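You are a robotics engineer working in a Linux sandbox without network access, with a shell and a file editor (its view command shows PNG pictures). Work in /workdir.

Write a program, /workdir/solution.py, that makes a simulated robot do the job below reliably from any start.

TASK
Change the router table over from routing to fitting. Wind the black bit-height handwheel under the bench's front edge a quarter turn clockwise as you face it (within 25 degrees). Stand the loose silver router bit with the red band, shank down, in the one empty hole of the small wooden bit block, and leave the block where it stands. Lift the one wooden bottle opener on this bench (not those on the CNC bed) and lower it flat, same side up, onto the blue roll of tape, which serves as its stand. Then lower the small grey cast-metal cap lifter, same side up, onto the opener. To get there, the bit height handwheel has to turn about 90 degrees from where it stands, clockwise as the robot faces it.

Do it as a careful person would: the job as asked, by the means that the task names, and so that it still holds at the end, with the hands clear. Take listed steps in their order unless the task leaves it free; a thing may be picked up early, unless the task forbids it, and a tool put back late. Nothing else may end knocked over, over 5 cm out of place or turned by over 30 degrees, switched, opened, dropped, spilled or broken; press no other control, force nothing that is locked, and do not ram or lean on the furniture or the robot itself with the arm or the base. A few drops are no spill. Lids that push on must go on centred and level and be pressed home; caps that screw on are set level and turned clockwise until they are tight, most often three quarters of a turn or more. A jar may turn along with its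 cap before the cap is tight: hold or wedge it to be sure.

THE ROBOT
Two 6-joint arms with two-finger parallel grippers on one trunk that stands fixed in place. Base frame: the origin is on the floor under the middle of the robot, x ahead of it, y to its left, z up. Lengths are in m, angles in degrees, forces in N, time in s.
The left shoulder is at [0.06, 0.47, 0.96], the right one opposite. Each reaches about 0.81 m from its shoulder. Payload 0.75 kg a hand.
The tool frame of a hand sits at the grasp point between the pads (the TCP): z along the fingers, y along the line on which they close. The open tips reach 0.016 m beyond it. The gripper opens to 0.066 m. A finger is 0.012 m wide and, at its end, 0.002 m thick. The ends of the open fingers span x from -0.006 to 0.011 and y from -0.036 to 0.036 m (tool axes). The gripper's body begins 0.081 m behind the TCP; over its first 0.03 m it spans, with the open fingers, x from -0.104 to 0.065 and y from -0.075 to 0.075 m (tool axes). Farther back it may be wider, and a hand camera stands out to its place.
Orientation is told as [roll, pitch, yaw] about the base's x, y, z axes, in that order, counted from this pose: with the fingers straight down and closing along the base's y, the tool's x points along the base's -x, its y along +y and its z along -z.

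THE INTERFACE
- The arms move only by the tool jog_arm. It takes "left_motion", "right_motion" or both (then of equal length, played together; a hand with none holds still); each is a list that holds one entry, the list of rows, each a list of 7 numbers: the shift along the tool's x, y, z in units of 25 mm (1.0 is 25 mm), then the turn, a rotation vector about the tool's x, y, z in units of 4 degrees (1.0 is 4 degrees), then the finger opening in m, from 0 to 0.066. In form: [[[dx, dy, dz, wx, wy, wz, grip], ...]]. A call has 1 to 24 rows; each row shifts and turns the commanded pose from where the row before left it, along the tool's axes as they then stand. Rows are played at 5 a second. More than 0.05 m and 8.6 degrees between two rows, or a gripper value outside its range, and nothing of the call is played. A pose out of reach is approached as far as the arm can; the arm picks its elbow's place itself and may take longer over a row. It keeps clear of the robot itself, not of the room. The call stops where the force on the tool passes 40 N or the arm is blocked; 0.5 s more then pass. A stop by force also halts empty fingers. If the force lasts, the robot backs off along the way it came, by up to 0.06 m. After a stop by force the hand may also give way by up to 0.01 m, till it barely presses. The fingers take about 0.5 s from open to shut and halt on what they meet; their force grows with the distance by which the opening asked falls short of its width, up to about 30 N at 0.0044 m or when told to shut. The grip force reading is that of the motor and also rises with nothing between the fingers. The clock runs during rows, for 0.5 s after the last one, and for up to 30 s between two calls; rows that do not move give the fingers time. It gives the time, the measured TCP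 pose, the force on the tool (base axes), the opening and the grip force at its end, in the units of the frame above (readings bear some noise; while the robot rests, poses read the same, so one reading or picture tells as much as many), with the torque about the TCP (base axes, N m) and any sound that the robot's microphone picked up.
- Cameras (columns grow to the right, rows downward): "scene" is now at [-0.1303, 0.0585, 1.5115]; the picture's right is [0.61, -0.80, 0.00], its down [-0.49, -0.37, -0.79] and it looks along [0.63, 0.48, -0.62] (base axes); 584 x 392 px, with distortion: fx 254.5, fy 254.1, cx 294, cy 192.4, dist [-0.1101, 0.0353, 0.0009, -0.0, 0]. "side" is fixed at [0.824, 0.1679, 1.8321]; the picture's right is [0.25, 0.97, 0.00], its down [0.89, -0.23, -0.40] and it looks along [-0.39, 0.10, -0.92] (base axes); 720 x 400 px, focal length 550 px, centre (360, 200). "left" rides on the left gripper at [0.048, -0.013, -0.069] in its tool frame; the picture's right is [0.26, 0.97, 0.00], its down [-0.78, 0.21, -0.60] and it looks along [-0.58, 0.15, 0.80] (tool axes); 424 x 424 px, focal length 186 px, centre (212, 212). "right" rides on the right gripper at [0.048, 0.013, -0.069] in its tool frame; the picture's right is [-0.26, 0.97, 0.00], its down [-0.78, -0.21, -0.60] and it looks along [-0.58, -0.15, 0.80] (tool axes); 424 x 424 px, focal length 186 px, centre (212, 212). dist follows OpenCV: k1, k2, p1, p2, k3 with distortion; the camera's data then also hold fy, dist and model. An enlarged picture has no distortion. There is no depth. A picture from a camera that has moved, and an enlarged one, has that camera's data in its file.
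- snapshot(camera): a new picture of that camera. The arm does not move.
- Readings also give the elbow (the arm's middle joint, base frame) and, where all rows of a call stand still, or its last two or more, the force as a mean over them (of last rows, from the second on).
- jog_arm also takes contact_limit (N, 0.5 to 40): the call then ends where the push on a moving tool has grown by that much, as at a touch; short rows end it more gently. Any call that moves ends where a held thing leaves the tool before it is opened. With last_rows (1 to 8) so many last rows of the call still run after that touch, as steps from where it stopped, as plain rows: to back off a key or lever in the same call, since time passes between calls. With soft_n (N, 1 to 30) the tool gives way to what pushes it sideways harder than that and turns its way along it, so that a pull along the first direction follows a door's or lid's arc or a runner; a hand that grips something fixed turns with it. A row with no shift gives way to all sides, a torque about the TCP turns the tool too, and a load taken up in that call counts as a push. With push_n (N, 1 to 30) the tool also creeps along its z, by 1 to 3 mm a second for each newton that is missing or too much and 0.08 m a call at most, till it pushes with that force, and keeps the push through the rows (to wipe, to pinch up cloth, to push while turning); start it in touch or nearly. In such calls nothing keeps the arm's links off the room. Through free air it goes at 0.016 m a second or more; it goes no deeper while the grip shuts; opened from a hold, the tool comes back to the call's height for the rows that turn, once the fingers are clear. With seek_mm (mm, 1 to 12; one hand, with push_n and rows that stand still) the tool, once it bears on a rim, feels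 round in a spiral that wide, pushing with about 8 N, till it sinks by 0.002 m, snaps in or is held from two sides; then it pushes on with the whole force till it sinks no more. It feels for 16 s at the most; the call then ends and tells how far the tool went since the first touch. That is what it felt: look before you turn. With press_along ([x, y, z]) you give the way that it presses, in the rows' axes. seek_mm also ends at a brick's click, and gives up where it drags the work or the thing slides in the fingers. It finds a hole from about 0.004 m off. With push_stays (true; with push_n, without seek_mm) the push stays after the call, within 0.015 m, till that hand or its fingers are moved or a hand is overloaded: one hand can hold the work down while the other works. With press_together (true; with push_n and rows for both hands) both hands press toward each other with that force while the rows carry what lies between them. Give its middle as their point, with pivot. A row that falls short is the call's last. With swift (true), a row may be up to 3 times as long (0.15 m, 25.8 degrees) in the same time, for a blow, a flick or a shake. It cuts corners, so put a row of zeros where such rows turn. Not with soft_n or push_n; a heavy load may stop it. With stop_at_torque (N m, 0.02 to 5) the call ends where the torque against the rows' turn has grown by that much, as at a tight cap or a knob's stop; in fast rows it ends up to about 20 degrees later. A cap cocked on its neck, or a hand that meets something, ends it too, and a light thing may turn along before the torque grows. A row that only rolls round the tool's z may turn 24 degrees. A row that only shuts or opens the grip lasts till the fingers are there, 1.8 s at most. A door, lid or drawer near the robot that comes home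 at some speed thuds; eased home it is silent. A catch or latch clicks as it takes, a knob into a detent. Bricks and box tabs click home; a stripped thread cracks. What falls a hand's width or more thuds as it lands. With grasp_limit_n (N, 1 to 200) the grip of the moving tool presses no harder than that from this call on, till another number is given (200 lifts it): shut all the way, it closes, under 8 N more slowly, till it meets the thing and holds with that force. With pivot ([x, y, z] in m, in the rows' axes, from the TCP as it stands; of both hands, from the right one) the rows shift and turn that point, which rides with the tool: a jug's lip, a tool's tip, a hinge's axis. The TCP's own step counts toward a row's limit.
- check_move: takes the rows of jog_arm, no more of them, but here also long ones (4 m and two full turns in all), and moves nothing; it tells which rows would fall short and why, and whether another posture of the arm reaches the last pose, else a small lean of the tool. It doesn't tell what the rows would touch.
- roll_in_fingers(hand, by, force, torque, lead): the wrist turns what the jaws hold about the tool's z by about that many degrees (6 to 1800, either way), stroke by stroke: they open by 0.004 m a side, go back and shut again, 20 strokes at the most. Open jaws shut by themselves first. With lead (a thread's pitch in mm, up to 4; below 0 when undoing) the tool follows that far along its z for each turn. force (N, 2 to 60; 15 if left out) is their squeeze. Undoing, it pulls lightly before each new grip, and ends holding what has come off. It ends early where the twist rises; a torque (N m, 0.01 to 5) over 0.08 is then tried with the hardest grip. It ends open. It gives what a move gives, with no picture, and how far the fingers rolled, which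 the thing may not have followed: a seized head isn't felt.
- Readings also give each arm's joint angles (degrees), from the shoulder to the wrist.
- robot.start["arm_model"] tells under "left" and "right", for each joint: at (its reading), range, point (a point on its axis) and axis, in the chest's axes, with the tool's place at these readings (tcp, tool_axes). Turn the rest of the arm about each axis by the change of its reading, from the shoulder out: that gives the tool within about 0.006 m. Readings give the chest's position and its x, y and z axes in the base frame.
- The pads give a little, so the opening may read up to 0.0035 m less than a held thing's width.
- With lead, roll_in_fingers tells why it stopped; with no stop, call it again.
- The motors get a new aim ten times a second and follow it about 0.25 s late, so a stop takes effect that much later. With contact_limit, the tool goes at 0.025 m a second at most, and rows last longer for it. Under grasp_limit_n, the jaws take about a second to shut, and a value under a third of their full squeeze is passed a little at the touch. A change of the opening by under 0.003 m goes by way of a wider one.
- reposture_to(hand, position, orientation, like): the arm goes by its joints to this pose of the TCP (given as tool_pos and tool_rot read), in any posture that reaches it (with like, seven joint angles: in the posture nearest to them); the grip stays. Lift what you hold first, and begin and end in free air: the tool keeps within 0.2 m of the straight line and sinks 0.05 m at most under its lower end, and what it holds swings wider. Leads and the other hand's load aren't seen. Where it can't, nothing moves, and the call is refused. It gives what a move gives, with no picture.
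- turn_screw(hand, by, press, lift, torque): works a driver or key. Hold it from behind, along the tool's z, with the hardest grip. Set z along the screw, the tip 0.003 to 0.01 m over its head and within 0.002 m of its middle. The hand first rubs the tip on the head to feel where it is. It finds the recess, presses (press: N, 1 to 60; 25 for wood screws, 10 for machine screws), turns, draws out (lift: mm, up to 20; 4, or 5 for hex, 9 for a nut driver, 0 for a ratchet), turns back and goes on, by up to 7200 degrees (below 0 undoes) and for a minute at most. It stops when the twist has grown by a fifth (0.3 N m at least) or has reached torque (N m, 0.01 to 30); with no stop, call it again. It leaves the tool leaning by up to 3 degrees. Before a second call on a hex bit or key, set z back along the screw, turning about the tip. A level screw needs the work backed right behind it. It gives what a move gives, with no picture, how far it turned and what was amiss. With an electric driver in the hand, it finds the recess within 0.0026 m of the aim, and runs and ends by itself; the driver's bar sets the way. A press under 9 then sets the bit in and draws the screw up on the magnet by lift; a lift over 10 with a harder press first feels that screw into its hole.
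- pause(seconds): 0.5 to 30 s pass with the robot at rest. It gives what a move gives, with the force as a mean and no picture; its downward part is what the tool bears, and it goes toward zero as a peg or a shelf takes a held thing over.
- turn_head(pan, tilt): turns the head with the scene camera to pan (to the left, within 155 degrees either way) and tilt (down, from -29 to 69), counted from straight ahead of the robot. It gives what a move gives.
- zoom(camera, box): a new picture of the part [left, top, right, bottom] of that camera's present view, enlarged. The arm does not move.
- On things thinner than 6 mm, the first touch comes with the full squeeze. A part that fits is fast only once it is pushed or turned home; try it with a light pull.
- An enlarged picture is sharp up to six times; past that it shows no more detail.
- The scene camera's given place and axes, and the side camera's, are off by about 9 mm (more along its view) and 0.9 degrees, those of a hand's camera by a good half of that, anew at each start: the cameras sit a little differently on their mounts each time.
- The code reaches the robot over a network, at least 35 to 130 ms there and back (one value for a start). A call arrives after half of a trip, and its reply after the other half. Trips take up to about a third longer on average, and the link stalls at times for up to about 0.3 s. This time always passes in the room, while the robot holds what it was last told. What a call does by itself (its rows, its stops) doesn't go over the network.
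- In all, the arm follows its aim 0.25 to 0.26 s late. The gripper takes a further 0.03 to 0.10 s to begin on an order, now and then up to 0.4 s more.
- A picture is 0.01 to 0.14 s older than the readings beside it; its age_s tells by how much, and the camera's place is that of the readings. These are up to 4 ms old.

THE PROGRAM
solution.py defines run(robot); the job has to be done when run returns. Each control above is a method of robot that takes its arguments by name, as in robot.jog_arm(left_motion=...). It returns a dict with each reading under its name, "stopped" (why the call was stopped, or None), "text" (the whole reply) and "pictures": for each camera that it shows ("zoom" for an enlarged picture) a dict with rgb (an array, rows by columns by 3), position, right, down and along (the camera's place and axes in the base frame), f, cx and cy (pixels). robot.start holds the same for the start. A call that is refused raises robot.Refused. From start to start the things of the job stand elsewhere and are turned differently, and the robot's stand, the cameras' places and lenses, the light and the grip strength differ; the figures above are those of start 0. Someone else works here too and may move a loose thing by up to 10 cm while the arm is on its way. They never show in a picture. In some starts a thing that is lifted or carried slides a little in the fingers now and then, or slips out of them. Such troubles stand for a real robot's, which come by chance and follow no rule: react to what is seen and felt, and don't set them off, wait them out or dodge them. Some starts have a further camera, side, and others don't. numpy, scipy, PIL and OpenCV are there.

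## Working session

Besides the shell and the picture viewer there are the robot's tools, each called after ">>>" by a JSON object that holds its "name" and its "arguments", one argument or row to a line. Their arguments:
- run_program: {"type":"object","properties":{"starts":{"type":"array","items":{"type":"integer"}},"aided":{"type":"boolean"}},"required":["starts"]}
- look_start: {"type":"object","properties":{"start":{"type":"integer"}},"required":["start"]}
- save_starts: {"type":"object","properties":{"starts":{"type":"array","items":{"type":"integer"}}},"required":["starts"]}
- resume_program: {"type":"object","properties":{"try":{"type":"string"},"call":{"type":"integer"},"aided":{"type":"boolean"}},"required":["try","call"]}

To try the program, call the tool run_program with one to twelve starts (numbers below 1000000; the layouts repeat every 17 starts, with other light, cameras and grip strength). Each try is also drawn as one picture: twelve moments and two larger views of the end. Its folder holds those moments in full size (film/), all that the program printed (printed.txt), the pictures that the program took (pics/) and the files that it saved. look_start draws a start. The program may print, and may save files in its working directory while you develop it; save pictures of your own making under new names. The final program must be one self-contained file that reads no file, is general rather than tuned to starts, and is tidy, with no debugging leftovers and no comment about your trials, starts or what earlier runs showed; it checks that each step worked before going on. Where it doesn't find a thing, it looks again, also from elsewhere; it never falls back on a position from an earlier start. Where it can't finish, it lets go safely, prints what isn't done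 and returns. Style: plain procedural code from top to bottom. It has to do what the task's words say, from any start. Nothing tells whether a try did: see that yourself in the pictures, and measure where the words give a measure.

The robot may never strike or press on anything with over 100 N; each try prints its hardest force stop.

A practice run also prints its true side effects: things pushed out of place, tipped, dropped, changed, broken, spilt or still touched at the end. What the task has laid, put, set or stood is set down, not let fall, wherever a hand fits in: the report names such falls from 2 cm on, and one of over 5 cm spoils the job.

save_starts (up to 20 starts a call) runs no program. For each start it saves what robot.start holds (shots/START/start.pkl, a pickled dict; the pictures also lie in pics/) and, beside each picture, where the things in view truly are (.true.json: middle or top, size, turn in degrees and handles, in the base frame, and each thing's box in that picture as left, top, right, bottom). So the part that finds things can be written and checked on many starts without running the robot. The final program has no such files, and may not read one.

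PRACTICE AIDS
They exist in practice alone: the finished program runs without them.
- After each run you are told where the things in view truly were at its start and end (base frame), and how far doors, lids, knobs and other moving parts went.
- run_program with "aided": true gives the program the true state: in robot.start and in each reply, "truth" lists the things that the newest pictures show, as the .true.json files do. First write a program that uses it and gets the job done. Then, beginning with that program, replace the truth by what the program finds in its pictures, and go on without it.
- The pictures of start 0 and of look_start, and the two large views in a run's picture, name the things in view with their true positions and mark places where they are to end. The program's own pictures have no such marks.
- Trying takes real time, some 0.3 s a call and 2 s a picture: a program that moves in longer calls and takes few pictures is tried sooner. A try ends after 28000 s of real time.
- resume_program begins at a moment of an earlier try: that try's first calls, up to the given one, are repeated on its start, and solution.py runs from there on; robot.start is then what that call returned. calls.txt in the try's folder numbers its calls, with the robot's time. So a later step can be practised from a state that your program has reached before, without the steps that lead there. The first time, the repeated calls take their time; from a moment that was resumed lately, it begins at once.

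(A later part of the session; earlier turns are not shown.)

>>> {"name": "run_program", "arguments": {
  "starts": [8502,8503,8505,8506,8507,8510,8512,8513,8516,8500,8504,8509]
}}

```text
start 8502: the program ran to its end; ended at 434 s after 332 calls; force stops 0; side effects: none; picture: runs/046_start8502/film.png
truly, at the start (base frame, m): bit height handwheel middle [0.425, -0.31, 0.749], turned to -0.0 degrees (shut 0.0, open 360.0); straight bit middle [0.522, -0.008, 0.834], turned 90.0 degrees; fourth bit hole top [0.57, -0.126, 0.838], turned 0.0 degrees; rounded bottle opener middle [0.486, 0.281, 0.839], turned 85.0 degrees; masking tape middle [0.641, 0.19, 0.842], turned 3.0 degrees; cast cap lifter middle [0.517, 0.082, 0.841], turned 169.0 degrees; v-groove bit middle [0.57, -0.078, 0.869], turned 0.0 degrees; ball-nose bit middle [0.57, -0.102, 0.871], turned 0.0 degrees; end mill middle [0.57, -0.054, 0.871], turned 0.0 degrees; bit block middle [0.57, -0.09, 0.845], turned -90.0 degrees
truly, at the end (base frame, m): bit height handwheel middle [0.425, -0.314, 0.745], turned to 92.1 degrees (shut 0.0, open 360.0); straight bit middle [0.569, -0.126, 0.87], turned -23.0 degrees; fourth bit hole top [0.57, -0.127, 0.838], turned 0.0 degrees; rounded bottle opener middle [0.641, 0.188, 0.864], turned -5.0 degrees; masking tape middle [0.641, 0.19, 0.842], turned 3.0 degrees; cast cap lifter middle [0.642, 0.187, 0.885], turned 171.0 degrees
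truly, parts that move: bit height handwheel turns from 0 (shut) to 360 (open) degrees: -0 at the start, -0 to 92.1 on the way, 92.1 at the end; infeed featherboard knob turns from 0 (shut) to 180 (open) degrees: 0 at the start, 0 to 0 on the way, 0 at the end; round-over bit turns from 0 (shut) to 360 (open) degrees: 0 at the start, 0 to 0 on the way, 0 at the end; infeed featherboard slides from 0 (shut) to 22 (open) mm: 0 at the start, 0 to 0 on the way, 0 at the end; router switch turns from 0 (shut) to 30 (open) degrees: -0 at the start, -0 to -0 on the way, -0 at the end; router fence slides from 0 (shut) to 113 (open) mm: 0 at the start, 0 to 0 on the way, 0 at the end; outfeed featherboard knob turns from 0 (shut) to 180 (open) degrees: 0 at the start, 0 to 0 on the way, 0 at the end; outfeed featherboard slides from 0 (shut) to 22 (open) mm: 0 at the start, 0 to 0 on the way, 0 at the end
The job is done.

start 8503: the program ran to its end; ended at 308 s after 243 calls; force stops 0; side effects: none; picture: runs/046_start8503/film.png
truly, at the start (base frame, m): bit height handwheel middle [0.325, -0.31, 0.749], turned to -0.0 degrees (shut 0.0, open 360.0); straight bit middle [0.422, -0.007, 0.834], turned 90.0 degrees; fourth bit hole top [0.47, -0.126, 0.838], turned 0.0 degrees; rounded bottle opener middle [0.4, 0.26, 0.839], turned -90.0 degrees; masking tape middle [0.56, 0.295, 0.842], turned 101.0 degrees; cast cap lifter middle [0.472, 0.062, 0.841], turned -110.0 degrees; v-groove bit middle [0.47, -0.078, 0.869], turned 0.0 degrees; ball-nose bit middle [0.47, -0.102, 0.871], turned 0.0 degrees; end mill middle [0.47, -0.054, 0.871], turned 0.0 degrees; bit block middle [0.47, -0.09, 0.845], turned -90.0 degrees
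truly, at the end (base frame, m): bit height handwheel middle [0.325, -0.314, 0.745], turned to 89.5 degrees (shut 0.0, open 360.0); straight bit middle [0.469, -0.126, 0.87], turned 112.0 degrees; fourth bit hole top [0.47, -0.126, 0.838], turned 0.0 degrees; rounded bottle opener middle [0.562, 0.295, 0.864], turned -90.0 degrees; masking tape middle [0.56, 0.295, 0.842], turned 101.0 degrees; cast cap lifter middle [0.564, 0.295, 0.885], turned -109.0 degrees
truly, parts that move: bit height handwheel turns from 0 (shut) to 360 (open) degrees: -0 at the start, -0 to 89.5 on the way, 89.5 at the end; infeed featherboard knob turns from 0 (shut) to 180 (open) degrees: 0 at the start, 0 to 0 on the way, 0 at the end; infeed featherboard slides from 0 (shut) to 22 (open) mm: 0 at the start, 0 to 0 on the way, 0 at the end; round-over bit turns from 0 (shut) to 360 (open) degrees: 0 at the start, 0 to 0 on the way, 0 at the end; router switch turns from 0 (shut) to 30 (open) degrees: -0 at the start, -0 to -0 on the way, -0 at the end; sander switch slides from 0 (shut) to 14 (open) mm: 0 at the start, 0 to 0 on the way, 0 at the end; router fence slides from 0 (shut) to 113 (open) mm: 0 at the start, 0 to 0 on the way, 0 at the end; outfeed featherboard knob turns from 0 (shut) to 180 (open) degrees: 0 at the start, 0 to 0 on the way, 0 at the end
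The job is done.

start 8505: the program ran to its end; ended at 314 s after 240 calls; force stops 0; side effects: none; picture: runs/046_start8505/film.png
truly, at the start (base frame, m): bit height handwheel middle [0.325, -0.31, 0.749], turned to -0.0 degrees (shut 0.0, open 360.0); straight bit middle [0.422, -0.007, 0.834], turned 90.0 degrees; fourth bit hole top [0.47, -0.126, 0.838], turned 0.0 degrees; rounded bottle opener middle [0.381, 0.306, 0.839], turned -90.0 degrees; masking tape middle [0.558, 0.22, 0.842], turned 171.0 degrees; cast cap lifter middle [0.376, 0.059, 0.841], turned 176.0 degrees; v-groove bit middle [0.47, -0.078, 0.869], turned 0.0 degrees; ball-nose bit middle [0.47, -0.102, 0.871], turned 0.0 degrees; end mill middle [0.47, -0.054, 0.871], turned 0.0 degrees; bit block middle [0.47, -0.09, 0.845], turned -90.0 degrees
truly, at the end (base frame, m): bit height handwheel middle [0.325, -0.314, 0.745], turned to 91.0 degrees (shut 0.0, open 360.0); straight bit middle [0.469, -0.126, 0.87], turned 113.0 degrees; fourth bit hole top [0.47, -0.126, 0.838], turned 0.0 degrees; rounded bottle opener middle [0.558, 0.22, 0.864], turned -90.0 degrees; masking tape middle [0.558, 0.22, 0.842], turned 171.0 degrees; cast cap lifter middle [0.556, 0.218, 0.885], turned 177.0 degrees
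truly, parts that move: bit height handwheel turns from 0 (shut) to 360 (open) degrees: -0 at the start, -0 to 91 on the way, 91 at the end; infeed featherboard knob turns from 0 (shut) to 180 (open) degrees: 0 at the start, 0 to 0 on the way, 0 at the end; round-over bit turns from 0 (shut) to 360 (open) degrees: 0 at the start, 0 to 0 on the way, 0 at the end; infeed featherboard slides from 0 (shut) to 22 (open) mm: 0 at the start, 0 to 0 on the way, 0 at the end; router switch turns from 0 (shut) to 30 (open) degrees: -0 at the start, -0 to -0 on the way, -0 at the end; sander switch slides from 0 (shut) to 14 (open) mm: 0 at the start, 0 to 0 on the way, 0 at the end; router fence slides from 0 (shut) to 113 (open) mm: 0 at the start, 0 to 0 on the way, 0 at the end; guide bearing turns from 0 (shut) to 360 (open) degrees: 0 at the start, 0 to 0 on the way, 0 at the end
The job is done.

start 8506: the program ran to its end; ended at 337 s after 248 calls; force stops 0; side effects: none; picture: runs/046_start8506/film.png
truly, at the start (base frame, m): bit height handwheel middle [0.325, -0.21, 0.749], turned to -0.0 degrees (shut 0.0, open 360.0); straight bit middle [0.422, 0.093, 0.834], turned 90.0 degrees; fourth bit hole top [0.47, -0.026, 0.838], turned 0.0 degrees; rounded bottle opener middle [0.4, 0.36, 0.839], turned -90.0 degrees; masking tape middle [0.541, 0.295, 0.842], turned -90.0 degrees; cast cap lifter middle [0.541, 0.154, 0.841], turned 29.0 degrees; v-groove bit middle [0.47, 0.022, 0.869], turned 0.0 degrees; ball-nose bit middle [0.47, -0.002, 0.871], turned 0.0 degrees; end mill middle [0.47, 0.046, 0.871], turned 0.0 degrees; bit block middle [0.47, 0.01, 0.845], turned -90.0 degrees
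truly, at the end (base frame, m): bit height handwheel middle [0.325, -0.214, 0.745], turned to 91.9 degrees (shut 0.0, open 360.0); straight bit middle [0.469, -0.026, 0.87], turned 112.0 degrees; fourth bit hole top [0.47, -0.027, 0.838], turned 0.0 degrees; rounded bottle opener middle [0.545, 0.293, 0.864], turned 0.0 degrees; masking tape middle [0.541, 0.295, 0.842], turned -90.0 degrees; cast cap lifter middle [0.546, 0.293, 0.885], turned 29.0 degrees
truly, parts that move: bit height handwheel turns from 0 (shut) to 360 (open) degrees: -0 at the start, -0 to 91.9 on the way, 91.9 at the end; infeed featherboard knob turns from 0 (shut) to 180 (open) degrees: 0 at the start, 0 to 0 on the way, 0 at the end; infeed featherboard slides from 0 (shut) to 22 (open) mm: 0 at the start, 0 to 0 on the way, 0 at the end; router switch turns from 0 (shut) to 30 (open) degrees: -0 at the start, -0 to -0 on the way, -0 at the end; round-over bit turns from 0 (shut) to 360 (open) degrees: 0 at the start, 0 to 0 on the way, 0 at the end; sander switch slides from 0 (shut) to 14 (open) mm: 0 at the start, 0 to 0 on the way, 0 at the end; guide bearing turns from 0 (shut) to 360 (open) degrees: 0 at the start, 0 to 0 on the way, 0 at the end; outfeed featherboard knob turns from 0 (shut) to 180 (open) degrees: 0 at the start, 0 to 0 on the way, 0 at the end
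The job is done.

start 8507: the program ran to its end; ended at 378 s after 298 calls; force stops 0; side effects: none; picture: runs/046_start8507/film.png
truly, at the start (base frame, m): bit height handwheel middle [0.325, -0.21, 0.749], turned to -0.0 degrees (shut 0.0, open 360.0); straight bit middle [0.422, 0.093, 0.834], turned 90.0 degrees; fourth bit hole top [0.47, -0.026, 0.838], turned 0.0 degrees; rounded bottle opener middle [0.4, 0.36, 0.839], turned -90.0 degrees; masking tape middle [0.559, 0.342, 0.842], turned 9.0 degrees; cast cap lifter middle [0.54, 0.173, 0.841], turned -57.0 degrees; ball-nose bit middle [0.47, -0.002, 0.871], turned 0.0 degrees; v-groove bit middle [0.47, 0.022, 0.869], turned 0.0 degrees; end mill middle [0.47, 0.046, 0.871], turned 0.0 degrees; bit block middle [0.47, 0.01, 0.845], turned -90.0 degrees; round-over bit middle [0.725, 0.03, 0.826], turned to 0.0 degrees (shut 0.0, open 360.0)
truly, at the end (base frame, m): bit height handwheel middle [0.325, -0.214, 0.745], turned to 92.2 degrees (shut 0.0, open 360.0); straight bit middle [0.47, -0.026, 0.87], turned 112.0 degrees; fourth bit hole top [0.47, -0.026, 0.838], turned 0.0 degrees; rounded bottle opener middle [0.557, 0.341, 0.864], turned -29.0 degrees; masking tape middle [0.559, 0.342, 0.842], turned 9.0 degrees; cast cap lifter middle [0.558, 0.34, 0.885], turned -58.0 degrees
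truly, parts that move: bit height handwheel turns from 0 (shut) to 360 (open) degrees: -0 at the start, -0 to 92.2 on the way, 92.2 at the end; round-over bit turns from 0 (shut) to 360 (open) degrees: 0 at the start, 0 to 0 on the way, 0 at the end; infeed featherboard knob turns from 0 (shut) to 180 (open) degrees: 0 at the start, 0 to 0 on the way, 0 at the end; infeed featherboard slides from 0 (shut) to 22 (open) mm: 0 at the start, 0 to 0 on the way, 0 at the end; router switch turns from 0 (shut) to 30 (open) degrees: -0 at the start, -0 to -0 on the way, -0 at the end; sander switch slides from 0 (shut) to 14 (open) mm: 0 at the start, 0 to 0 on the way, 0 at the end; router fence slides from 0 (shut) to 113 (open) mm: 0 at the start, 0 to 0 on the way, 0 at the end; guide bearing turns from 0 (shut) to 360 (open) degrees: 0 at the start, 0 to 0 on the way, 0 at the end
The job is done.

start 8510: the program ran to its end; ended at 317 s after 244 calls; force stops 0; side effects: none; picture: runs/046_start8510/film.png
truly, at the start (base frame, m): bit height handwheel middle [0.425, -0.31, 0.749], turned to -0.0 degrees (shut 0.0, open 360.0); straight bit middle [0.522, -0.007, 0.834], turned 90.0 degrees; fourth bit hole top [0.57, -0.126, 0.838], turned 0.0 degrees; rounded bottle opener middle [0.47, 0.268, 0.839], turned 93.0 degrees; masking tape middle [0.649, 0.288, 0.842], turned 53.0 degrees; cast cap lifter middle [0.614, 0.09, 0.841], turned -174.0 degrees; v-groove bit middle [0.57, -0.078, 0.869], turned 0.0 degrees; ball-nose bit middle [0.57, -0.102, 0.871], turned 0.0 degrees; end mill middle [0.57, -0.054, 0.871], turned 0.0 degrees; bit block middle [0.57, -0.09, 0.845], turned -90.0 degrees
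truly, at the end (base frame, m): bit height handwheel middle [0.425, -0.314, 0.745], turned to 89.1 degrees (shut 0.0, open 360.0); straight bit middle [0.568, -0.126, 0.87], turned 112.0 degrees; fourth bit hole top [0.569, -0.126, 0.838], turned -1.0 degrees; rounded bottle opener middle [0.65, 0.286, 0.864], turned 43.0 degrees; masking tape middle [0.649, 0.288, 0.842], turned 53.0 degrees; cast cap lifter middle [0.651, 0.286, 0.885], turned -163.0 degrees
truly, parts that move: bit height handwheel turns from 0 (shut) to 360 (open) degrees: -0 at the start, -0 to 89.1 on the way, 89.1 at the end; infeed featherboard knob turns from 0 (shut) to 180 (open) degrees: 0 at the start, 0 to 0 on the way, 0 at the end; round-over bit turns from 0 (shut) to 360 (open) degrees: 0 at the start, 0 to 0 on the way, 0 at the end; infeed featherboard slides from 0 (shut) to 22 (open) mm: 0 at the start, 0 to 0 on the way, 0 at the end; router switch turns from 0 (shut) to 30 (open) degrees: -0 at the start, -0 to -0 on the way, -0 at the end; router fence slides from 0 (shut) to 113 (open) mm: 0 at the start, 0 to 0 on the way, 0 at the end; outfeed featherboard knob turns from 0 (shut) to 180 (open) degrees: 0 at the start, 0 to 0 on the way, 0 at the end; outfeed featherboard slides from 0 (shut) to 22 (open) mm: 0 at the start, 0 to 0 on the way, 0 at the end
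The job is done.

start 8512: the program ran to its end; ended at 380 s after 259 calls; force stops 0; side effects: none; picture: runs/046_start8512/film.png
truly, at the start (base frame, m): bit height handwheel middle [0.425, -0.31, 0.749], turned to -0.0 degrees (shut 0.0, open 360.0); straight bit middle [0.522, -0.008, 0.834], turned 90.0 degrees; fourth bit hole top [0.57, -0.126, 0.838], turned 0.0 degrees; rounded bottle opener middle [0.5, 0.26, 0.839], turned -90.0 degrees; masking tape middle [0.641, 0.195, 0.842], turned -90.0 degrees; cast cap lifter middle [0.613, 0.052, 0.841], turned -3.0 degrees; ball-nose bit middle [0.57, -0.102, 0.871], turned 0.0 degrees; v-groove bit middle [0.57, -0.078, 0.869], turned 0.0 degrees; end mill middle [0.57, -0.054, 0.871], turned 0.0 degrees; bit block middle [0.57, -0.09, 0.845], turned -90.0 degrees
truly, at the end (base frame, m): bit height handwheel middle [0.425, -0.314, 0.745], turned to 92.6 degrees (shut 0.0, open 360.0); straight bit middle [0.57, -0.127, 0.87], turned 112.0 degrees; fourth bit hole top [0.57, -0.126, 0.838], turned 0.0 degrees; rounded bottle opener middle [0.643, 0.193, 0.864], turned -20.0 degrees; masking tape middle [0.641, 0.195, 0.842], turned -90.0 degrees; cast cap lifter middle [0.644, 0.192, 0.885], turned 6.0 degrees
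truly, parts that move: bit height handwheel turns from 0 (shut) to 360 (open) degrees: -0 at the start, -0 to 92.6 on the way, 92.6 at the end; infeed featherboard knob turns from 0 (shut) to 180 (open) degrees: 0 at the start, 0 to 0 on the way, 0 at the end; round-over bit turns from 0 (shut) to 360 (open) degrees: 0 at the start, 0 to 0 on the way, 0 at the end; infeed featherboard slides from 0 (shut) to 22 (open) mm: 0 at the start, 0 to 0 on the way, 0 at the end; router switch turns from 0 (shut) to 30 (open) degrees: -0 at the start, -0 to -0 on the way, -0 at the end; router fence slides from 0 (shut) to 113 (open) mm: 0 at the start, 0 to 0 on the way, 0 at the end; outfeed featherboard knob turns from 0 (shut) to 180 (open) degrees: 0 at the start, 0 to 0 on the way, 0 at the end; outfeed featherboard slides from 0 (shut) to 22 (open) mm: 0 at the start, 0 to 0 on the way, 0 at the end
The job is done.

start 8513: the program ran to its end; ended at 364 s after 281 calls; force stops 0; side effects: none; picture: runs/046_start8513/film.png
truly, at the start (base frame, m): bit height handwheel middle [0.325, -0.51, 0.749], turned to -0.0 degrees (shut 0.0, open 360.0); straight bit middle [0.422, -0.207, 0.834], turned 90.0 degrees; fourth bit hole top [0.47, -0.326, 0.838], turned 0.0 degrees; rounded bottle opener middle [0.425, 0.187, 0.839], turned 179.0 degrees; masking tape middle [0.541, -0.005, 0.842], turned -90.0 degrees; cast cap lifter middle [0.516, -0.146, 0.841], turned -171.0 degrees; ball-nose bit middle [0.47, -0.302, 0.871], turned 0.0 degrees; v-groove bit middle [0.47, -0.278, 0.869], turned 0.0 degrees; bit block middle [0.47, -0.29, 0.845], turned -90.0 degrees; end mill middle [0.47, -0.254, 0.871], turned 0.0 degrees
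truly, at the end (base frame, m): bit height handwheel middle [0.325, -0.514, 0.745], turned to 89.2 degrees (shut 0.0, open 360.0); straight bit middle [0.47, -0.326, 0.87], turned 115.0 degrees; fourth bit hole top [0.47, -0.326, 0.838], turned 0.0 degrees; rounded bottle opener middle [0.541, -0.007, 0.864], turned -2.0 degrees; masking tape middle [0.541, -0.005, 0.842], turned -90.0 degrees; cast cap lifter middle [0.542, -0.006, 0.885], turned -171.0 degrees
truly, parts that move: bit height handwheel turns from 0 (shut) to 360 (open) degrees: -0 at the start, -0 to 89.2 on the way, 89.2 at the end; infeed featherboard knob turns from 0 (shut) to 180 (open) degrees: 0 at the start, 0 to 0 on the way, 0 at the end; round-over bit turns from 0 (shut) to 360 (open) degrees: 0 at the start, 0 to 0 on the way, 0 at the end; infeed featherboard slides from 0 (shut) to 22 (open) mm: 0 at the start, 0 to 0 on the way, 0 at the end; router switch turns from 0 (shut) to 30 (open) degrees: -0 at the start, -0 to -0 on the way, -0 at the end; router fence slides from 0 (shut) to 113 (open) mm: 0 at the start, 0 to 0 on the way, 0 at the end; infeed fence knob turns from 0 (shut) to 180 (open) degrees: 0 at the start, 0 to 0 on the way, 0 at the end; outfeed featherboard knob turns from 0 (shut) to 180 (open) degrees: 0 at the start, 0 to 0 on the way, 0 at the end
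The job is done.

start 8516: the program ran to its end; ended at 349 s after 257 calls; force stops 0; side effects: none; picture: runs/046_start8516/film.png
truly, at the start (base frame, m): bit height handwheel middle [0.275, -0.26, 0.749], turned to -0.0 degrees (shut 0.0, open 360.0); straight bit middle [0.372, 0.043, 0.834], turned 90.0 degrees; fourth bit hole top [0.42, -0.076, 0.838], turned 0.0 degrees; rounded bottle opener middle [0.35, 0.31, 0.839], turned -90.0 degrees; masking tape middle [0.491, 0.245, 0.842], turned -90.0 degrees; cast cap lifter middle [0.375, 0.114, 0.841], turned 179.0 degrees; v-groove bit middle [0.42, -0.028, 0.869], turned 0.0 degrees; ball-nose bit middle [0.42, -0.052, 0.871], turned 0.0 degrees; end mill middle [0.42, -0.004, 0.871], turned 0.0 degrees; bit block middle [0.42, -0.04, 0.845], turned -90.0 degrees; guide bearing middle [0.675, -0.02, 0.84], turned to 0.0 degrees (shut 0.0, open 360.0); round-over bit middle [0.675, -0.02, 0.826], turned to 0.0 degrees (shut 0.0, open 360.0); infeed featherboard knob middle [0.766, -0.17, 0.918], turned to 0.0 degrees (shut 0.0, open 180.0)
truly, at the end (base frame, m): bit height handwheel middle [0.275, -0.264, 0.745], turned to 86.2 degrees (shut 0.0, open 360.0); straight bit middle [0.42, -0.077, 0.87], turned 111.0 degrees; fourth bit hole top [0.42, -0.077, 0.838], turned 0.0 degrees; rounded bottle opener middle [0.495, 0.244, 0.864], turned -60.0 degrees; masking tape middle [0.491, 0.245, 0.842], turned -90.0 degrees; cast cap lifter middle [0.497, 0.241, 0.885], turned 179.0 degrees
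truly, parts that move: bit height handwheel turns from 0 (shut) to 360 (open) degrees: -0 at the start, -0 to 86.2 on the way, 86.2 at the end; guide bearing turns from 0 (shut) to 360 (open) degrees: 0 at the start, 0 to 0 on the way, 0 at the end; round-over bit turns from 0 (shut) to 360 (open) degrees: 0 at the start, 0 to 0 on the way, 0 at the end; infeed featherboard knob turns from 0 (shut) to 180 (open) degrees: 0 at the start, 0 to 0 on the way, 0 at the end; sander switch slides from 0 (shut) to 14 (open) mm: 0 at the start, 0 to 0 on the way, 0 at the end; infeed featherboard slides from 0 (shut) to 22 (open) mm: 0 at the start, 0 to 0 on the way, 0 at the end; router switch turns from 0 (shut) to 30 (open) degrees: -0 at the start, -0 to -0 on the way, -0 at the end; infeed fence knob turns from 0 (shut) to 180 (open) degrees: 0 at the start, 0 to 0 on the way, 0 at the end
The job is done.

start 8500: the program ran to its end; ended at 363 s after 255 calls; force stops 0; side effects: none; picture: runs/046_start8500/film.png
truly, at the start (base frame, m): bit height handwheel middle [0.475, 0.04, 0.749], turned to -0.0 degrees (shut 0.0, open 360.0); straight bit middle [0.572, 0.343, 0.834], turned 90.0 degrees; fourth bit hole top [0.62, 0.224, 0.838], turned 0.0 degrees; rounded bottle opener middle [0.55, 0.61, 0.839], turned -90.0 degrees; masking tape middle [0.691, 0.545, 0.842], turned -90.0 degrees; cast cap lifter middle [0.583, 0.406, 0.841], turned 103.0 degrees; end mill middle [0.62, 0.296, 0.871], turned 0.0 degrees; v-groove bit middle [0.62, 0.272, 0.869], turned 0.0 degrees; ball-nose bit middle [0.62, 0.248, 0.871], turned 0.0 degrees; bit block middle [0.62, 0.26, 0.845], turned -90.0 degrees
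truly, at the end (base frame, m): bit height handwheel middle [0.475, 0.036, 0.745], turned to 89.4 degrees (shut 0.0, open 360.0); straight bit middle [0.62, 0.225, 0.87], turned 68.0 degrees; fourth bit hole top [0.62, 0.224, 0.838], turned 0.0 degrees; rounded bottle opener middle [0.694, 0.544, 0.864], turned -60.0 degrees; masking tape middle [0.691, 0.545, 0.842], turned -90.0 degrees; cast cap lifter middle [0.694, 0.541, 0.885], turned 143.0 degrees
truly, parts that move: bit height handwheel turns from 0 (shut) to 360 (open) degrees: -0 at the start, -0 to 89.4 on the way, 89.4 at the end; round-over bit turns from 0 (shut) to 360 (open) degrees: 0 at the start, 0 to 0 on the way, 0 at the end; outfeed featherboard knob turns from 0 (shut) to 180 (open) degrees: 0 at the start, 0 to 0 on the way, 0 at the end; outfeed featherboard slides from 0 (shut) to 22 (open) mm: 0 at the start, 0 to 0 on the way, 0 at the end; infeed featherboard knob turns from 0 (shut) to 180 (open) degrees: 0 at the start, 0 to 0 on the way, 0 at the end; router fence slides from 0 (shut) to 113 (open) mm: 0 at the start, 0 to 0 on the way, 0 at the end; guide bearing turns from 0 (shut) to 360 (open) degrees: 0 at the start, 0 to 0 on the way, 0 at the end; infeed featherboard slides from 0 (shut) to 22 (open) mm: 0 at the start, 0 to 0 on the way, 0 at the end
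The job is done.

start 8504: the program ran to its end; ended at 348 s after 259 calls; force stops 0; side effects: none; picture: runs/046_start8504/film.png
truly, at the start (base frame, m): bit height handwheel middle [0.425, -0.21, 0.749], turned to -0.0 degrees (shut 0.0, open 360.0); straight bit middle [0.522, 0.093, 0.834], turned 90.0 degrees; fourth bit hole top [0.57, -0.026, 0.838], turned 0.0 degrees; rounded bottle opener middle [0.5, 0.36, 0.839], turned -90.0 degrees; masking tape middle [0.661, 0.271, 0.842], turned -92.0 degrees; cast cap lifter middle [0.628, 0.157, 0.841], turned 175.0 degrees; ball-nose bit middle [0.57, -0.002, 0.871], turned 0.0 degrees; v-groove bit middle [0.57, 0.022, 0.869], turned 0.0 degrees; end mill middle [0.57, 0.046, 0.871], turned 0.0 degrees; bit block middle [0.57, 0.01, 0.845], turned -90.0 degrees
truly, at the end (base frame, m): bit height handwheel middle [0.425, -0.214, 0.745], turned to 84.3 degrees (shut 0.0, open 360.0); straight bit middle [0.569, -0.026, 0.87], turned 91.0 degrees; fourth bit hole top [0.569, -0.026, 0.838], turned 0.0 degrees; rounded bottle opener middle [0.662, 0.27, 0.864], turned 10.0 degrees; masking tape middle [0.661, 0.271, 0.842], turned -93.0 degrees; cast cap lifter middle [0.663, 0.269, 0.885], turned 176.0 degrees
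truly, parts that move: bit height handwheel turns from 0 (shut) to 360 (open) degrees: -0 at the start, -0 to 84.3 on the way, 84.3 at the end; router switch turns from 0 (shut) to 30 (open) degrees: -0 at the start, -0 to -0 on the way, -0 at the end; infeed featherboard knob turns from 0 (shut) to 180 (open) degrees: 0 at the start, 0 to 0 on the way, 0 at the end; infeed featherboard slides from 0 (shut) to 22 (open) mm: 0 at the start, 0 to 0 on the way, 0 at the end; guide bearing turns from 0 (shut) to 360 (open) degrees: 0 at the start, 0 to 0 on the way, 0 at the end; round-over bit turns from 0 (shut) to 360 (open) degrees: 0 at the start, 0 to 0 on the way, 0 at the end; outfeed featherboard knob turns from 0 (shut) to 180 (open) degrees: 0 at the start, 0 to 0 on the way, 0 at the end; outfeed featherboard slides from 0 (shut) to 22 (open) mm: 0 at the start, 0 to 0 on the way, 0 at the end
The job is done.

start 8509: the program ran to its end; ended at 319 s after 237 calls; force stops 0; side effects: none; picture: runs/046_start8509/film.png
truly, at the start (base frame, m): bit height handwheel middle [0.525, -0.81, 0.749], turned to -0.0 degrees (shut 0.0, open 360.0); straight bit middle [0.622, -0.508, 0.834], turned 90.0 degrees; fourth bit hole top [0.67, -0.626, 0.838], turned 0.0 degrees; rounded bottle opener middle [0.671, -0.15, 0.839], turned 2.0 degrees; masking tape middle [0.62, -0.303, 0.842], turned 6.0 degrees; cast cap lifter middle [0.734, -0.433, 0.841], turned 103.0 degrees; end mill middle [0.67, -0.554, 0.871], turned 0.0 degrees; v-groove bit middle [0.67, -0.578, 0.869], turned 0.0 degrees; ball-nose bit middle [0.67, -0.602, 0.871], turned 0.0 degrees; bit block middle [0.67, -0.59, 0.845], turned -90.0 degrees
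truly, at the end (base frame, m): bit height handwheel middle [0.525, -0.814, 0.745], turned to 91.5 degrees (shut 0.0, open 360.0); straight bit middle [0.669, -0.625, 0.87], turned 68.0 degrees; fourth bit hole top [0.67, -0.626, 0.838], turned 0.0 degrees; rounded bottle opener middle [0.623, -0.303, 0.864], turned 23.0 degrees; masking tape middle [0.62, -0.303, 0.842], turned 6.0 degrees; cast cap lifter middle [0.626, -0.302, 0.885], turned 103.0 degrees
truly, parts that move: bit height handwheel turns from 0 (shut) to 360 (open) degrees: -0 at the start, -0 to 91.5 on the way, 91.5 at the end; round-over bit turns from 0 (shut) to 360 (open) degrees: 0 at the start, 0 to 0 on the way, 0 at the end; outfeed featherboard knob turns from 0 (shut) to 180 (open) degrees: 0 at the start, 0 to 0 on the way, 0 at the end; outfeed featherboard slides from 0 (shut) to 22 (open) mm: 0 at the start, 0 to 0 on the way, 0 at the end; router fence slides from 0 (shut) to 113 (open) mm: 0 at the start, 0 to 0 on the way, 0 at the end; infeed featherboard knob turns from 0 (shut) to 180 (open) degrees: 0 at the start, 0 to 0 on the way, 0 at the end; guide bearing turns from 0 (shut) to 360 (open) degrees: 0 at the start, 0 to 0 on the way, 0 at the end; infeed featherboard slides from 0 (shut) to 22 (open) mm: 0 at the start, 0 to 0 on the way, 0 at the end
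The job is done.
```

```bash
cd /workdir; cp -r src /tmp/src_v11; python3 dev/dig.py '046*'; cat src/a_geom.py src/b_motion.py | grep -v '#D$'
```

```text
046_start8500 W bi~ g bi! g tilt5/w8 op! op! g tilt3/w50 li! g | tips 5 head 0.94 mount 0.85 wheel 1.00 badlooks 0/26
046_start8502 W bi~ g bi! g [LOST@89] tilt0/w0 bi! g op! g [LOST@201] tilt1/w0 op! g li! g | tips 13 head 0.96 mount 0.82 wheel 0.88 badlooks 0/27
046_start8503 W bi~ g bi! g tilt3/w8 op! g li! g | tips 4 head 0.95 mount 0.85 wheel 0.96 badlooks 0/25
046_start8504 W bi~ g tilt5/w8 bi! g op! g li! g | tips 5 head 0.94 mount 0.75 wheel 1.00 badlooks 0/27
046_start8505 W bi~ g bi! g op! g li! g | tips 6 head 0.94 mount 0.89 wheel 0.93 badlooks 0/26
046_start8506 W bi~ g bi! g op! g li! g tilt5/w19 | tips 3 head 0.93 mount 0.85 wheel 0.99 badlooks 1/23
046_start8507 W bi~ g bi! g op! op! g li! g tilt4/w19 [LOST@229] li! g | tips 4 head 0.94 mount 0.85 wheel 0.99 badlooks 0/24
046_start8509 W bi~ g tilt5/w8 bi! g op! g li! g | tips 6 head 0.92 mount 0.60 wheel 1.00 badlooks 1/18
046_start8510 W bi~ g bi! g op! g li! g | tips 4 head 0.95 mount 0.80 wheel 0.94 badlooks 0/14
046_start8512 W bi~ g bi! g op! g li! g | tips 4 head 0.94 mount 0.87 wheel 0.85 badlooks 0/24
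046_start8513 W bi~ g bi! g tilt3/w8 op~ g op! g li! g | tips 4 head 0.95 mount 0.81 wheel 0.90 badlooks 0/28
046_start8516 W bi~ g bi! g tilt3/w8 op! op! g li! g | tips 4 head 0.95 mount 0.80 wheel 0.95 badlooks 0/23
import functools
import itertools

import cv2
import numpy as np
from scipy.ndimage import gaussian_filter1d, maximum_filter1d
from scipy.optimize import linprog
from scipy.spatial.transform import Rotation

inv = np.linalg.inv
norm = np.linalg.norm
X, Y, Z = np.eye(3)


# ---------------------------------------------------------------- geometry

def rigid(place=(0, 0, 0), rotation=(0, 0, 0)):
    """A 4x4 pose from a place and a rotation vector in radians."""
    pose = np.eye(4)
    pose[:3, :3] = cv2.Rodrigues(np.array(rotation, float))[0]
    pose[:3, 3] = place
    return pose


def turn(axis, degrees):
    """A turn about a unit axis; an array of angles gives an array of turns."""
    x, y, z = axis
    cross = np.array([[0, -z, y, 0], [z, 0, -x, 0], [-y, x, 0, 0], [0, 0, 0, 0]])
    angle = np.radians(np.asarray(degrees, float))[..., None, None]
    return np.eye(4) + np.sin(angle) * cross + (1 - np.cos(angle)) * (cross @ cross)


def nudged(pose, change):
    """The pose shifted by change[:3] and turned about its own origin by change[3:6]."""
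    result = rigid(rotation=change[3:6]) @ pose
    result[:3, 3] = pose[:3, 3] + change[:3]
    return result


def rotation_of(pose):
    return Rotation.from_matrix(pose[:3, :3]).as_rotvec()


def carried(pose, points):
    return np.asarray(points) @ pose[:3, :3].T + pose[:3, 3]


def raised(pose, height):
    return rigid(Z * height) @ pose


def levelled(pose):
    return rigid(pose[:3, 3] * [1, 1, 0]) @ turn(Z, bearing(pose[:2, 0]))


def is_tilted(pose):
    return norm(pose[2, :2]) > 0.002


def wrapped(degrees):
    return (degrees + 180) % 360 - 180


def bearing(vector):
    return np.degrees(np.arctan2(vector[1], vector[0]))


def elevation(vector):
    return bearing([norm(vector[:2]), vector[2]])


def distance(start, end):
    """How far two poses are apart; a turn counts as the arc of a 0.25 m lever."""
    return max(norm(end[:3, 3] - start[:3, 3]), 0.25 * norm(rotation_of(end @ inv(start))))


def line(start, end, step):
    change = np.r_[end[:3, 3] - start[:3, 3], rotation_of(end @ inv(start))]
    count = int(distance(start, end) / step) + 1
    return [nudged(start, change * (i + 1) / count) for i in range(count)]


# ---------------------------------------------------------------- the arms

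SIDE = {"left": -1, "right": 1}
SHOULDER = {"left": np.array([0.06, 0.47, 0.96]), "right": np.array([0.06, -0.47, 0.96])}
UPPER_ARM, FOREARM, HAND_LENGTH = np.array([0.0595, 0, 0.3]), 0.3, 0.1997
FINGERS_DOWN = turn(Y, 180)
OPEN = 0.066
CAMERA_MOUNT = {"left": rigid((0.0477, -0.0125, -0.069), (-0.5442, -0.4186, 1.264)),
                "right": rigid((0.0477, 0.0125, -0.069), (-0.4484, -0.583, 1.7588))}
# How far an arm's errors may be off at first, and how much they may change from one look to the next.
FIRST_DOUBT = np.array([0.7, 0.7, 0.7, 2.5, 2.5, 2.5, 0.008, 0.008, 0.005, 0.003, 0.003, 0.01])
FRESH_DOUBT = np.array([0.03, 0.03, 0.03, 0.15, 0.15, 0.15, 0.0006, 0.0006, 0.0006, 0, 0, 0])


def forward(hand, joints):
    side = SIDE[hand]
    elbow = rigid(SHOULDER[hand]) @ turn(Z, side * joints[0]) @ turn(Y, joints[1]) @ rigid(UPPER_ARM)
    wrist = elbow @ turn(Y, joints[2]) @ rigid(Z * FOREARM) @ turn(Z, side * joints[3])
    return wrist @ turn(Y, joints[4]) @ turn(Z, side * joints[5]) @ rigid(Z * HAND_LENGTH)


def inverse(hand, poses):
    """Joint angles for tool poses in the base frame; out of reach, the elbow comes out straight."""
    wrist = poses[..., :3, 3] - HAND_LENGTH * poses[..., :3, 2] - SHOULDER[hand]
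    upper, crook = norm(UPPER_ARM), np.arctan2(UPPER_ARM[0], UPPER_ARM[2])
    bend = np.arccos(np.clip(((wrist ** 2).sum(-1) - upper ** 2 - FOREARM ** 2) / (2 * upper * FOREARM), -1, 1))
    lean = (np.arctan2(norm(wrist[..., :2], axis=-1), wrist[..., 2])
            - np.arctan2(FOREARM * np.sin(bend), upper + FOREARM * np.cos(bend)))
    waist = np.arctan2(wrist[..., 1], wrist[..., 0])
    rest = turn(Y, -np.degrees(lean + bend)) @ turn(Z, -np.degrees(waist)) @ poses
    return np.degrees(np.stack([SIDE[hand] * waist, lean - crook, bend + crook,
                                SIDE[hand] * np.arctan2(rest[..., 1, 2], rest[..., 0, 2]),
                                np.arccos(np.clip(rest[..., 2, 2], -1, 1)),
                                SIDE[hand] * np.arctan2(rest[..., 2, 1], -rest[..., 2, 0])], -1))


def take_reading(arm, reading):
    hand = arm["hand"]
    angles = Rotation.from_euler("xyz", reading[hand + "_tool_rot"], degrees=True)
    arm["joints"] = inverse(hand, rigid(reading[hand + "_tool_pos"], angles.as_rotvec()) @ FINGERS_DOWN)
    arm["width"] = reading[hand + "_grip_width"]


def new_arm(robot, hand, things):
    """All that is known of an arm. Its errors are six joint offsets and a shift and turn of its foot."""
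    arm = dict(robot=robot, hand=hand, things=things, base=rigid(-BENCH_HEIGHT * Z), in_step=False, trim=np.zeros(6),
               grip=OPEN, holds=None, mount=CAMERA_MOUNT[hand], errors=np.zeros(12), doubt=np.diag(FIRST_DOUBT ** 2),
               white=np.full(3, 0.6), calibrated=False, barred=[], overlooks=[])
    take_reading(arm, robot.start)
    arm["command"] = arm["joints"]
    return arm


def true_pose(arm, joints, errors):
    """The tool's pose in the bench frame when its joints read these angles."""
    return nudged(arm["base"], errors[6:]) @ forward(arm["hand"], joints + errors[:6])


def tool_pose(arm):
    return true_pose(arm, arm["joints"], arm["errors"])


def joints_for(arm, poses):
    return inverse(arm["hand"], inv(nudged(arm["base"], arm["errors"][6:])) @ poses) - arm["errors"][:6]


def shoulder_of(arm):
    return carried(arm["base"], SHOULDER[arm["hand"]])


# ---------------------------------------------------------------- moving

ROW_TIME = 0.2
JOINT_LOW = np.array([-173, -100, 14, -173, -103, -173])
JOINT_HIGH = np.array([173, 69, 175, 173, 124, 173])
CREEP_TIME = np.array([8, 35, 6, 0.5, 0.5, 0.5])
EXTRA_SAG = {"bit": 0.02, "opener": 0.2, "lifter": 0.08}
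PARKED = np.array([-55.0, -20, 100, 0, 100, 0])
TRAVEL_HEIGHT = 0.13
# With the elbow straighter than this, the joints' friction can read as a blow and stop a move.
STRETCHED, EASY_REACH = 44, 0.578


def with_lead(arm, joints, speed):
    """The command that makes the soft joints pass these angles at this speed, against sag and friction."""
    lever = carried(turn(Y, joints[1]), UPPER_ARM)[0]
    sag = np.array([0, 0.6 + 2.6 * lever, 0.28, 0, 0.1, 0]) * (1 + EXTRA_SAG.get(arm["holds"], 0))
    rising = np.array([0.1, 0.55 + 1.2 * lever, 0.28, 0.1, 0.1, 0.1])
    falling = np.array([0.1, 0.75 + 3.6 * lever, 0.36, 0.1, 0.1, 0.1])
    return joints - sag + arm["trim"] + np.clip(speed * CREEP_TIME, -falling, rising)


def play(arm, commands):
    """Sends joint commands as rows; tells whether all of them were played."""
    hand = arm["hand"]
    poses = [forward(hand, arm["command"])]
    for command in commands:
        poses += line(poses[-1], forward(hand, command), 0.037)
    for first in range(0, len(poses) - 1, 24):
        part = np.array(poses[first:first + 25])
        rows = [np.r_[step[:3, 3] / 0.025, np.degrees(rotation_of(step)) / 4, arm["grip"]].round(7).tolist()
                for step in inv(part[:-1]) @ part[1:]]
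        reading = arm["robot"].jog_arm(**{hand + "_motion": [rows]})
        take_reading(arm, reading)
        fell_short = "short" in reading["text"]
        if fell_short:
            arm["barred"].append(arm["joints"])
        if fell_short or reading["stopped"] or distance(part[-1], forward(hand, arm["joints"])) > 0.06:
            arm.update(command=arm["joints"], in_step=False)
            return False
    arm["command"] = commands[-1]
    return True


def joint_path(arm, poses):
    """The joint angles along the poses, without jumps and within the joints' ranges."""
    path = np.unwrap(np.vstack([arm["joints"], joints_for(arm, poses)]), period=360, axis=0)
    return np.clip(path[1:], JOINT_LOW, JOINT_HIGH)


def paced(hand, path, step):
    """The joint path cut into rows of at most step metres, gentle at its ends and where the elbow is stretched."""
    poses = [forward(hand, joints) for joints in path]
    lengths = np.array([distance(a, b) for a, b in zip(poses, poses[1:])])
    strain = 14 * abs(np.diff(path[:, 2])) / np.maximum(path[1:, 2] - 11, 10)
    clock = np.r_[0, np.cumsum(np.maximum(lengths / step, strain) + 1e-6)]
    count = int(clock[-1]) + 1
    rates = np.convolve(np.ones(count), np.ones(1 + int(lengths.sum() / count / 0.009)))
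    ticks = np.r_[0, np.cumsum(rates)] * clock[-1] / rates.sum()
    return np.column_stack([np.interp(ticks, clock, angles) for angles in path.T])


def legs_of(path):
    """Cuts a joint path into legs so that the shoulder and a stretched elbow never turn against each other.

    They take turns instead, the one that raises the hand first."""
    changes, elbows = np.diff(path, axis=0), np.minimum(path[:-1, 2], path[1:, 2])
    stairs = np.minimum(elbows - STRETCHED, 0) // 4 * (changes[:, 1] * changes[:, 2] < 0)
    cuts, legs = [0, *np.flatnonzero(np.diff(stairs)) + 1, len(stairs)], []
    for first, last in zip(cuts, cuts[1:]):
        part = path[first:last + 1]
        elbow = part[:, 2].min() + 0.04 * (part[:, 1] - part[:, 1].max()) if stairs[first] else part[:, 2]
        eased = part + np.outer(elbow - part[:, 2], [0, 0, 1, 0, -1, 0])
        legs += [np.array([part[0], eased[0]]), eased, np.array([eased[-1], part[-1]])]
    return [leg for leg in legs if np.ptp(leg, axis=0).max() > 0.25] or [path]


def follow(arm, poses, step):
    """Leads the tool along the poses and leaves the joints at rest without strain."""
    path, commands = np.vstack([arm["joints"], joint_path(arm, poses)]), []
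    for leg in legs_of(path):
        rows = paced(arm["hand"], leg, step)
        speeds = np.diff(rows, axis=0) / ROW_TIME * (len(rows) - 1) / (len(rows) + 3)
        commands += [with_lead(arm, joints, speed) for joints, speed in zip(rows, [speeds[0], *speeds])]
        commands += commands[-1:] * 3
    played = play(arm, commands + [with_lead(arm, path[-1], 0)])
    arm["shortfall"] = path[-1] - arm["joints"]
    return played


def adjust_trim(arm):
    """Adds to later commands half of what the joints fell short in the last move."""
    arm["trim"] = np.clip(arm["trim"] + 0.5 * arm["shortfall"], -1, 1)


def move(arm, pose, step=0.02, within=0.003, attempts=4):
    """Goes straight to the pose and corrects what the joints fall short, unless held up; tells whether it got there."""
    trim, miss = arm["trim"], np.inf
    for _ in range(attempts):
        if miss < np.inf:
            adjust_trim(arm)
        if not follow(arm, line(tool_pose(arm), pose, 0.005), step):
            if arm["joints"][2] > STRETCHED:
                break
            step, miss = step / 2, np.inf
            continue
        before, miss = miss, norm(tool_pose(arm)[:3, 3] - pose[:3, 3])
        if miss < within:
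            return distance(tool_pose(arm), pose) < within + 0.02
        if miss > max(0.006, 0.8 * before):
            break
    arm["trim"] = trim
    return False


def set_grip(arm, opening):
    arm["grip"] = float(opening)
    play(arm, [arm["command"]] * 3)


def shoulder_to_wrist(arm, pose):
    return carried(pose, -HAND_LENGTH * Z) - shoulder_of(arm)


def at_height(arm, pose, height, reach):
    """The pose brought to the height, and drawn toward the shoulder until the wrist is within the reach."""
    pose = raised(pose, height - pose[2, 3])
    wrist = shoulder_to_wrist(arm, pose)
    excess = max(0, 1 - np.sqrt(reach ** 2 - wrist[2] ** 2) / norm(wrist[:2]))
    return rigid(-excess * wrist * [1, 1, 0]) @ pose


def overhead(arm, pose, height=TRAVEL_HEIGHT):
    return at_height(arm, pose, max(height, pose[2, 3]), EASY_REACH)


def swing(arm, joints):
    """Rises clear of the bench and goes to the posture joint by joint, without dipping on the way."""
    for step in (0.032, 0.02, 0.012):
        rise = line(tool_pose(arm), overhead(arm, tool_pose(arm)), 0.01)
        poses = [true_pose(arm, between, arm["errors"]) for between in np.linspace(joint_path(arm, rise)[-1], joints)]
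        heights = np.linspace(poses[0][2, 3], poses[-1][2, 3])
        if follow(arm, rise + [overhead(arm, pose, height) for pose, height in zip(poses, heights)], step):
            return True
    return False


def travel(arm, pose):
    return swing(arm, joints_for(arm, overhead(arm, pose)))


def get_in_step(arm):
    """Rows count from the robot's own last command; a move to an absolute pose makes that known again."""
    pose = forward(arm["hand"], arm["command"])
    angles = Rotation.from_matrix((pose @ FINGERS_DOWN)[:3, :3]).as_euler("xyz", degrees=True)
    try:
        take_reading(arm, arm["robot"].reposture_to(hand=arm["hand"], position=pose[:3, 3].tolist(),
                                                    orientation=angles.tolist(),
                                                    like=np.insert(arm["command"], 2, 0).tolist()))
        arm.update(in_step=True, trim=np.zeros(6))
    except arm["robot"].Refused as refusal:
        print("The arm carries on from its readings:", refusal)


def park(arm):
    """Swings the arm out of the view; tells whether it moved. A stretched arm first folds joint by joint."""
    if arm["joints"][2] < STRETCHED and tool_pose(arm)[2, 3] > TRAVEL_HEIGHT:
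        for change in ([0, -15, 0, 0, 15, 0], [0, 0, 22, 0, -22, 0]):
            follow(arm, [true_pose(arm, arm["joints"] + change, arm["errors"])], 0.03)
    moved = abs(arm["joints"] - PARKED).max() > 6 and swing(arm, PARKED)
    if moved and not arm["in_step"]:
        get_in_step(arm)
    return moved
```

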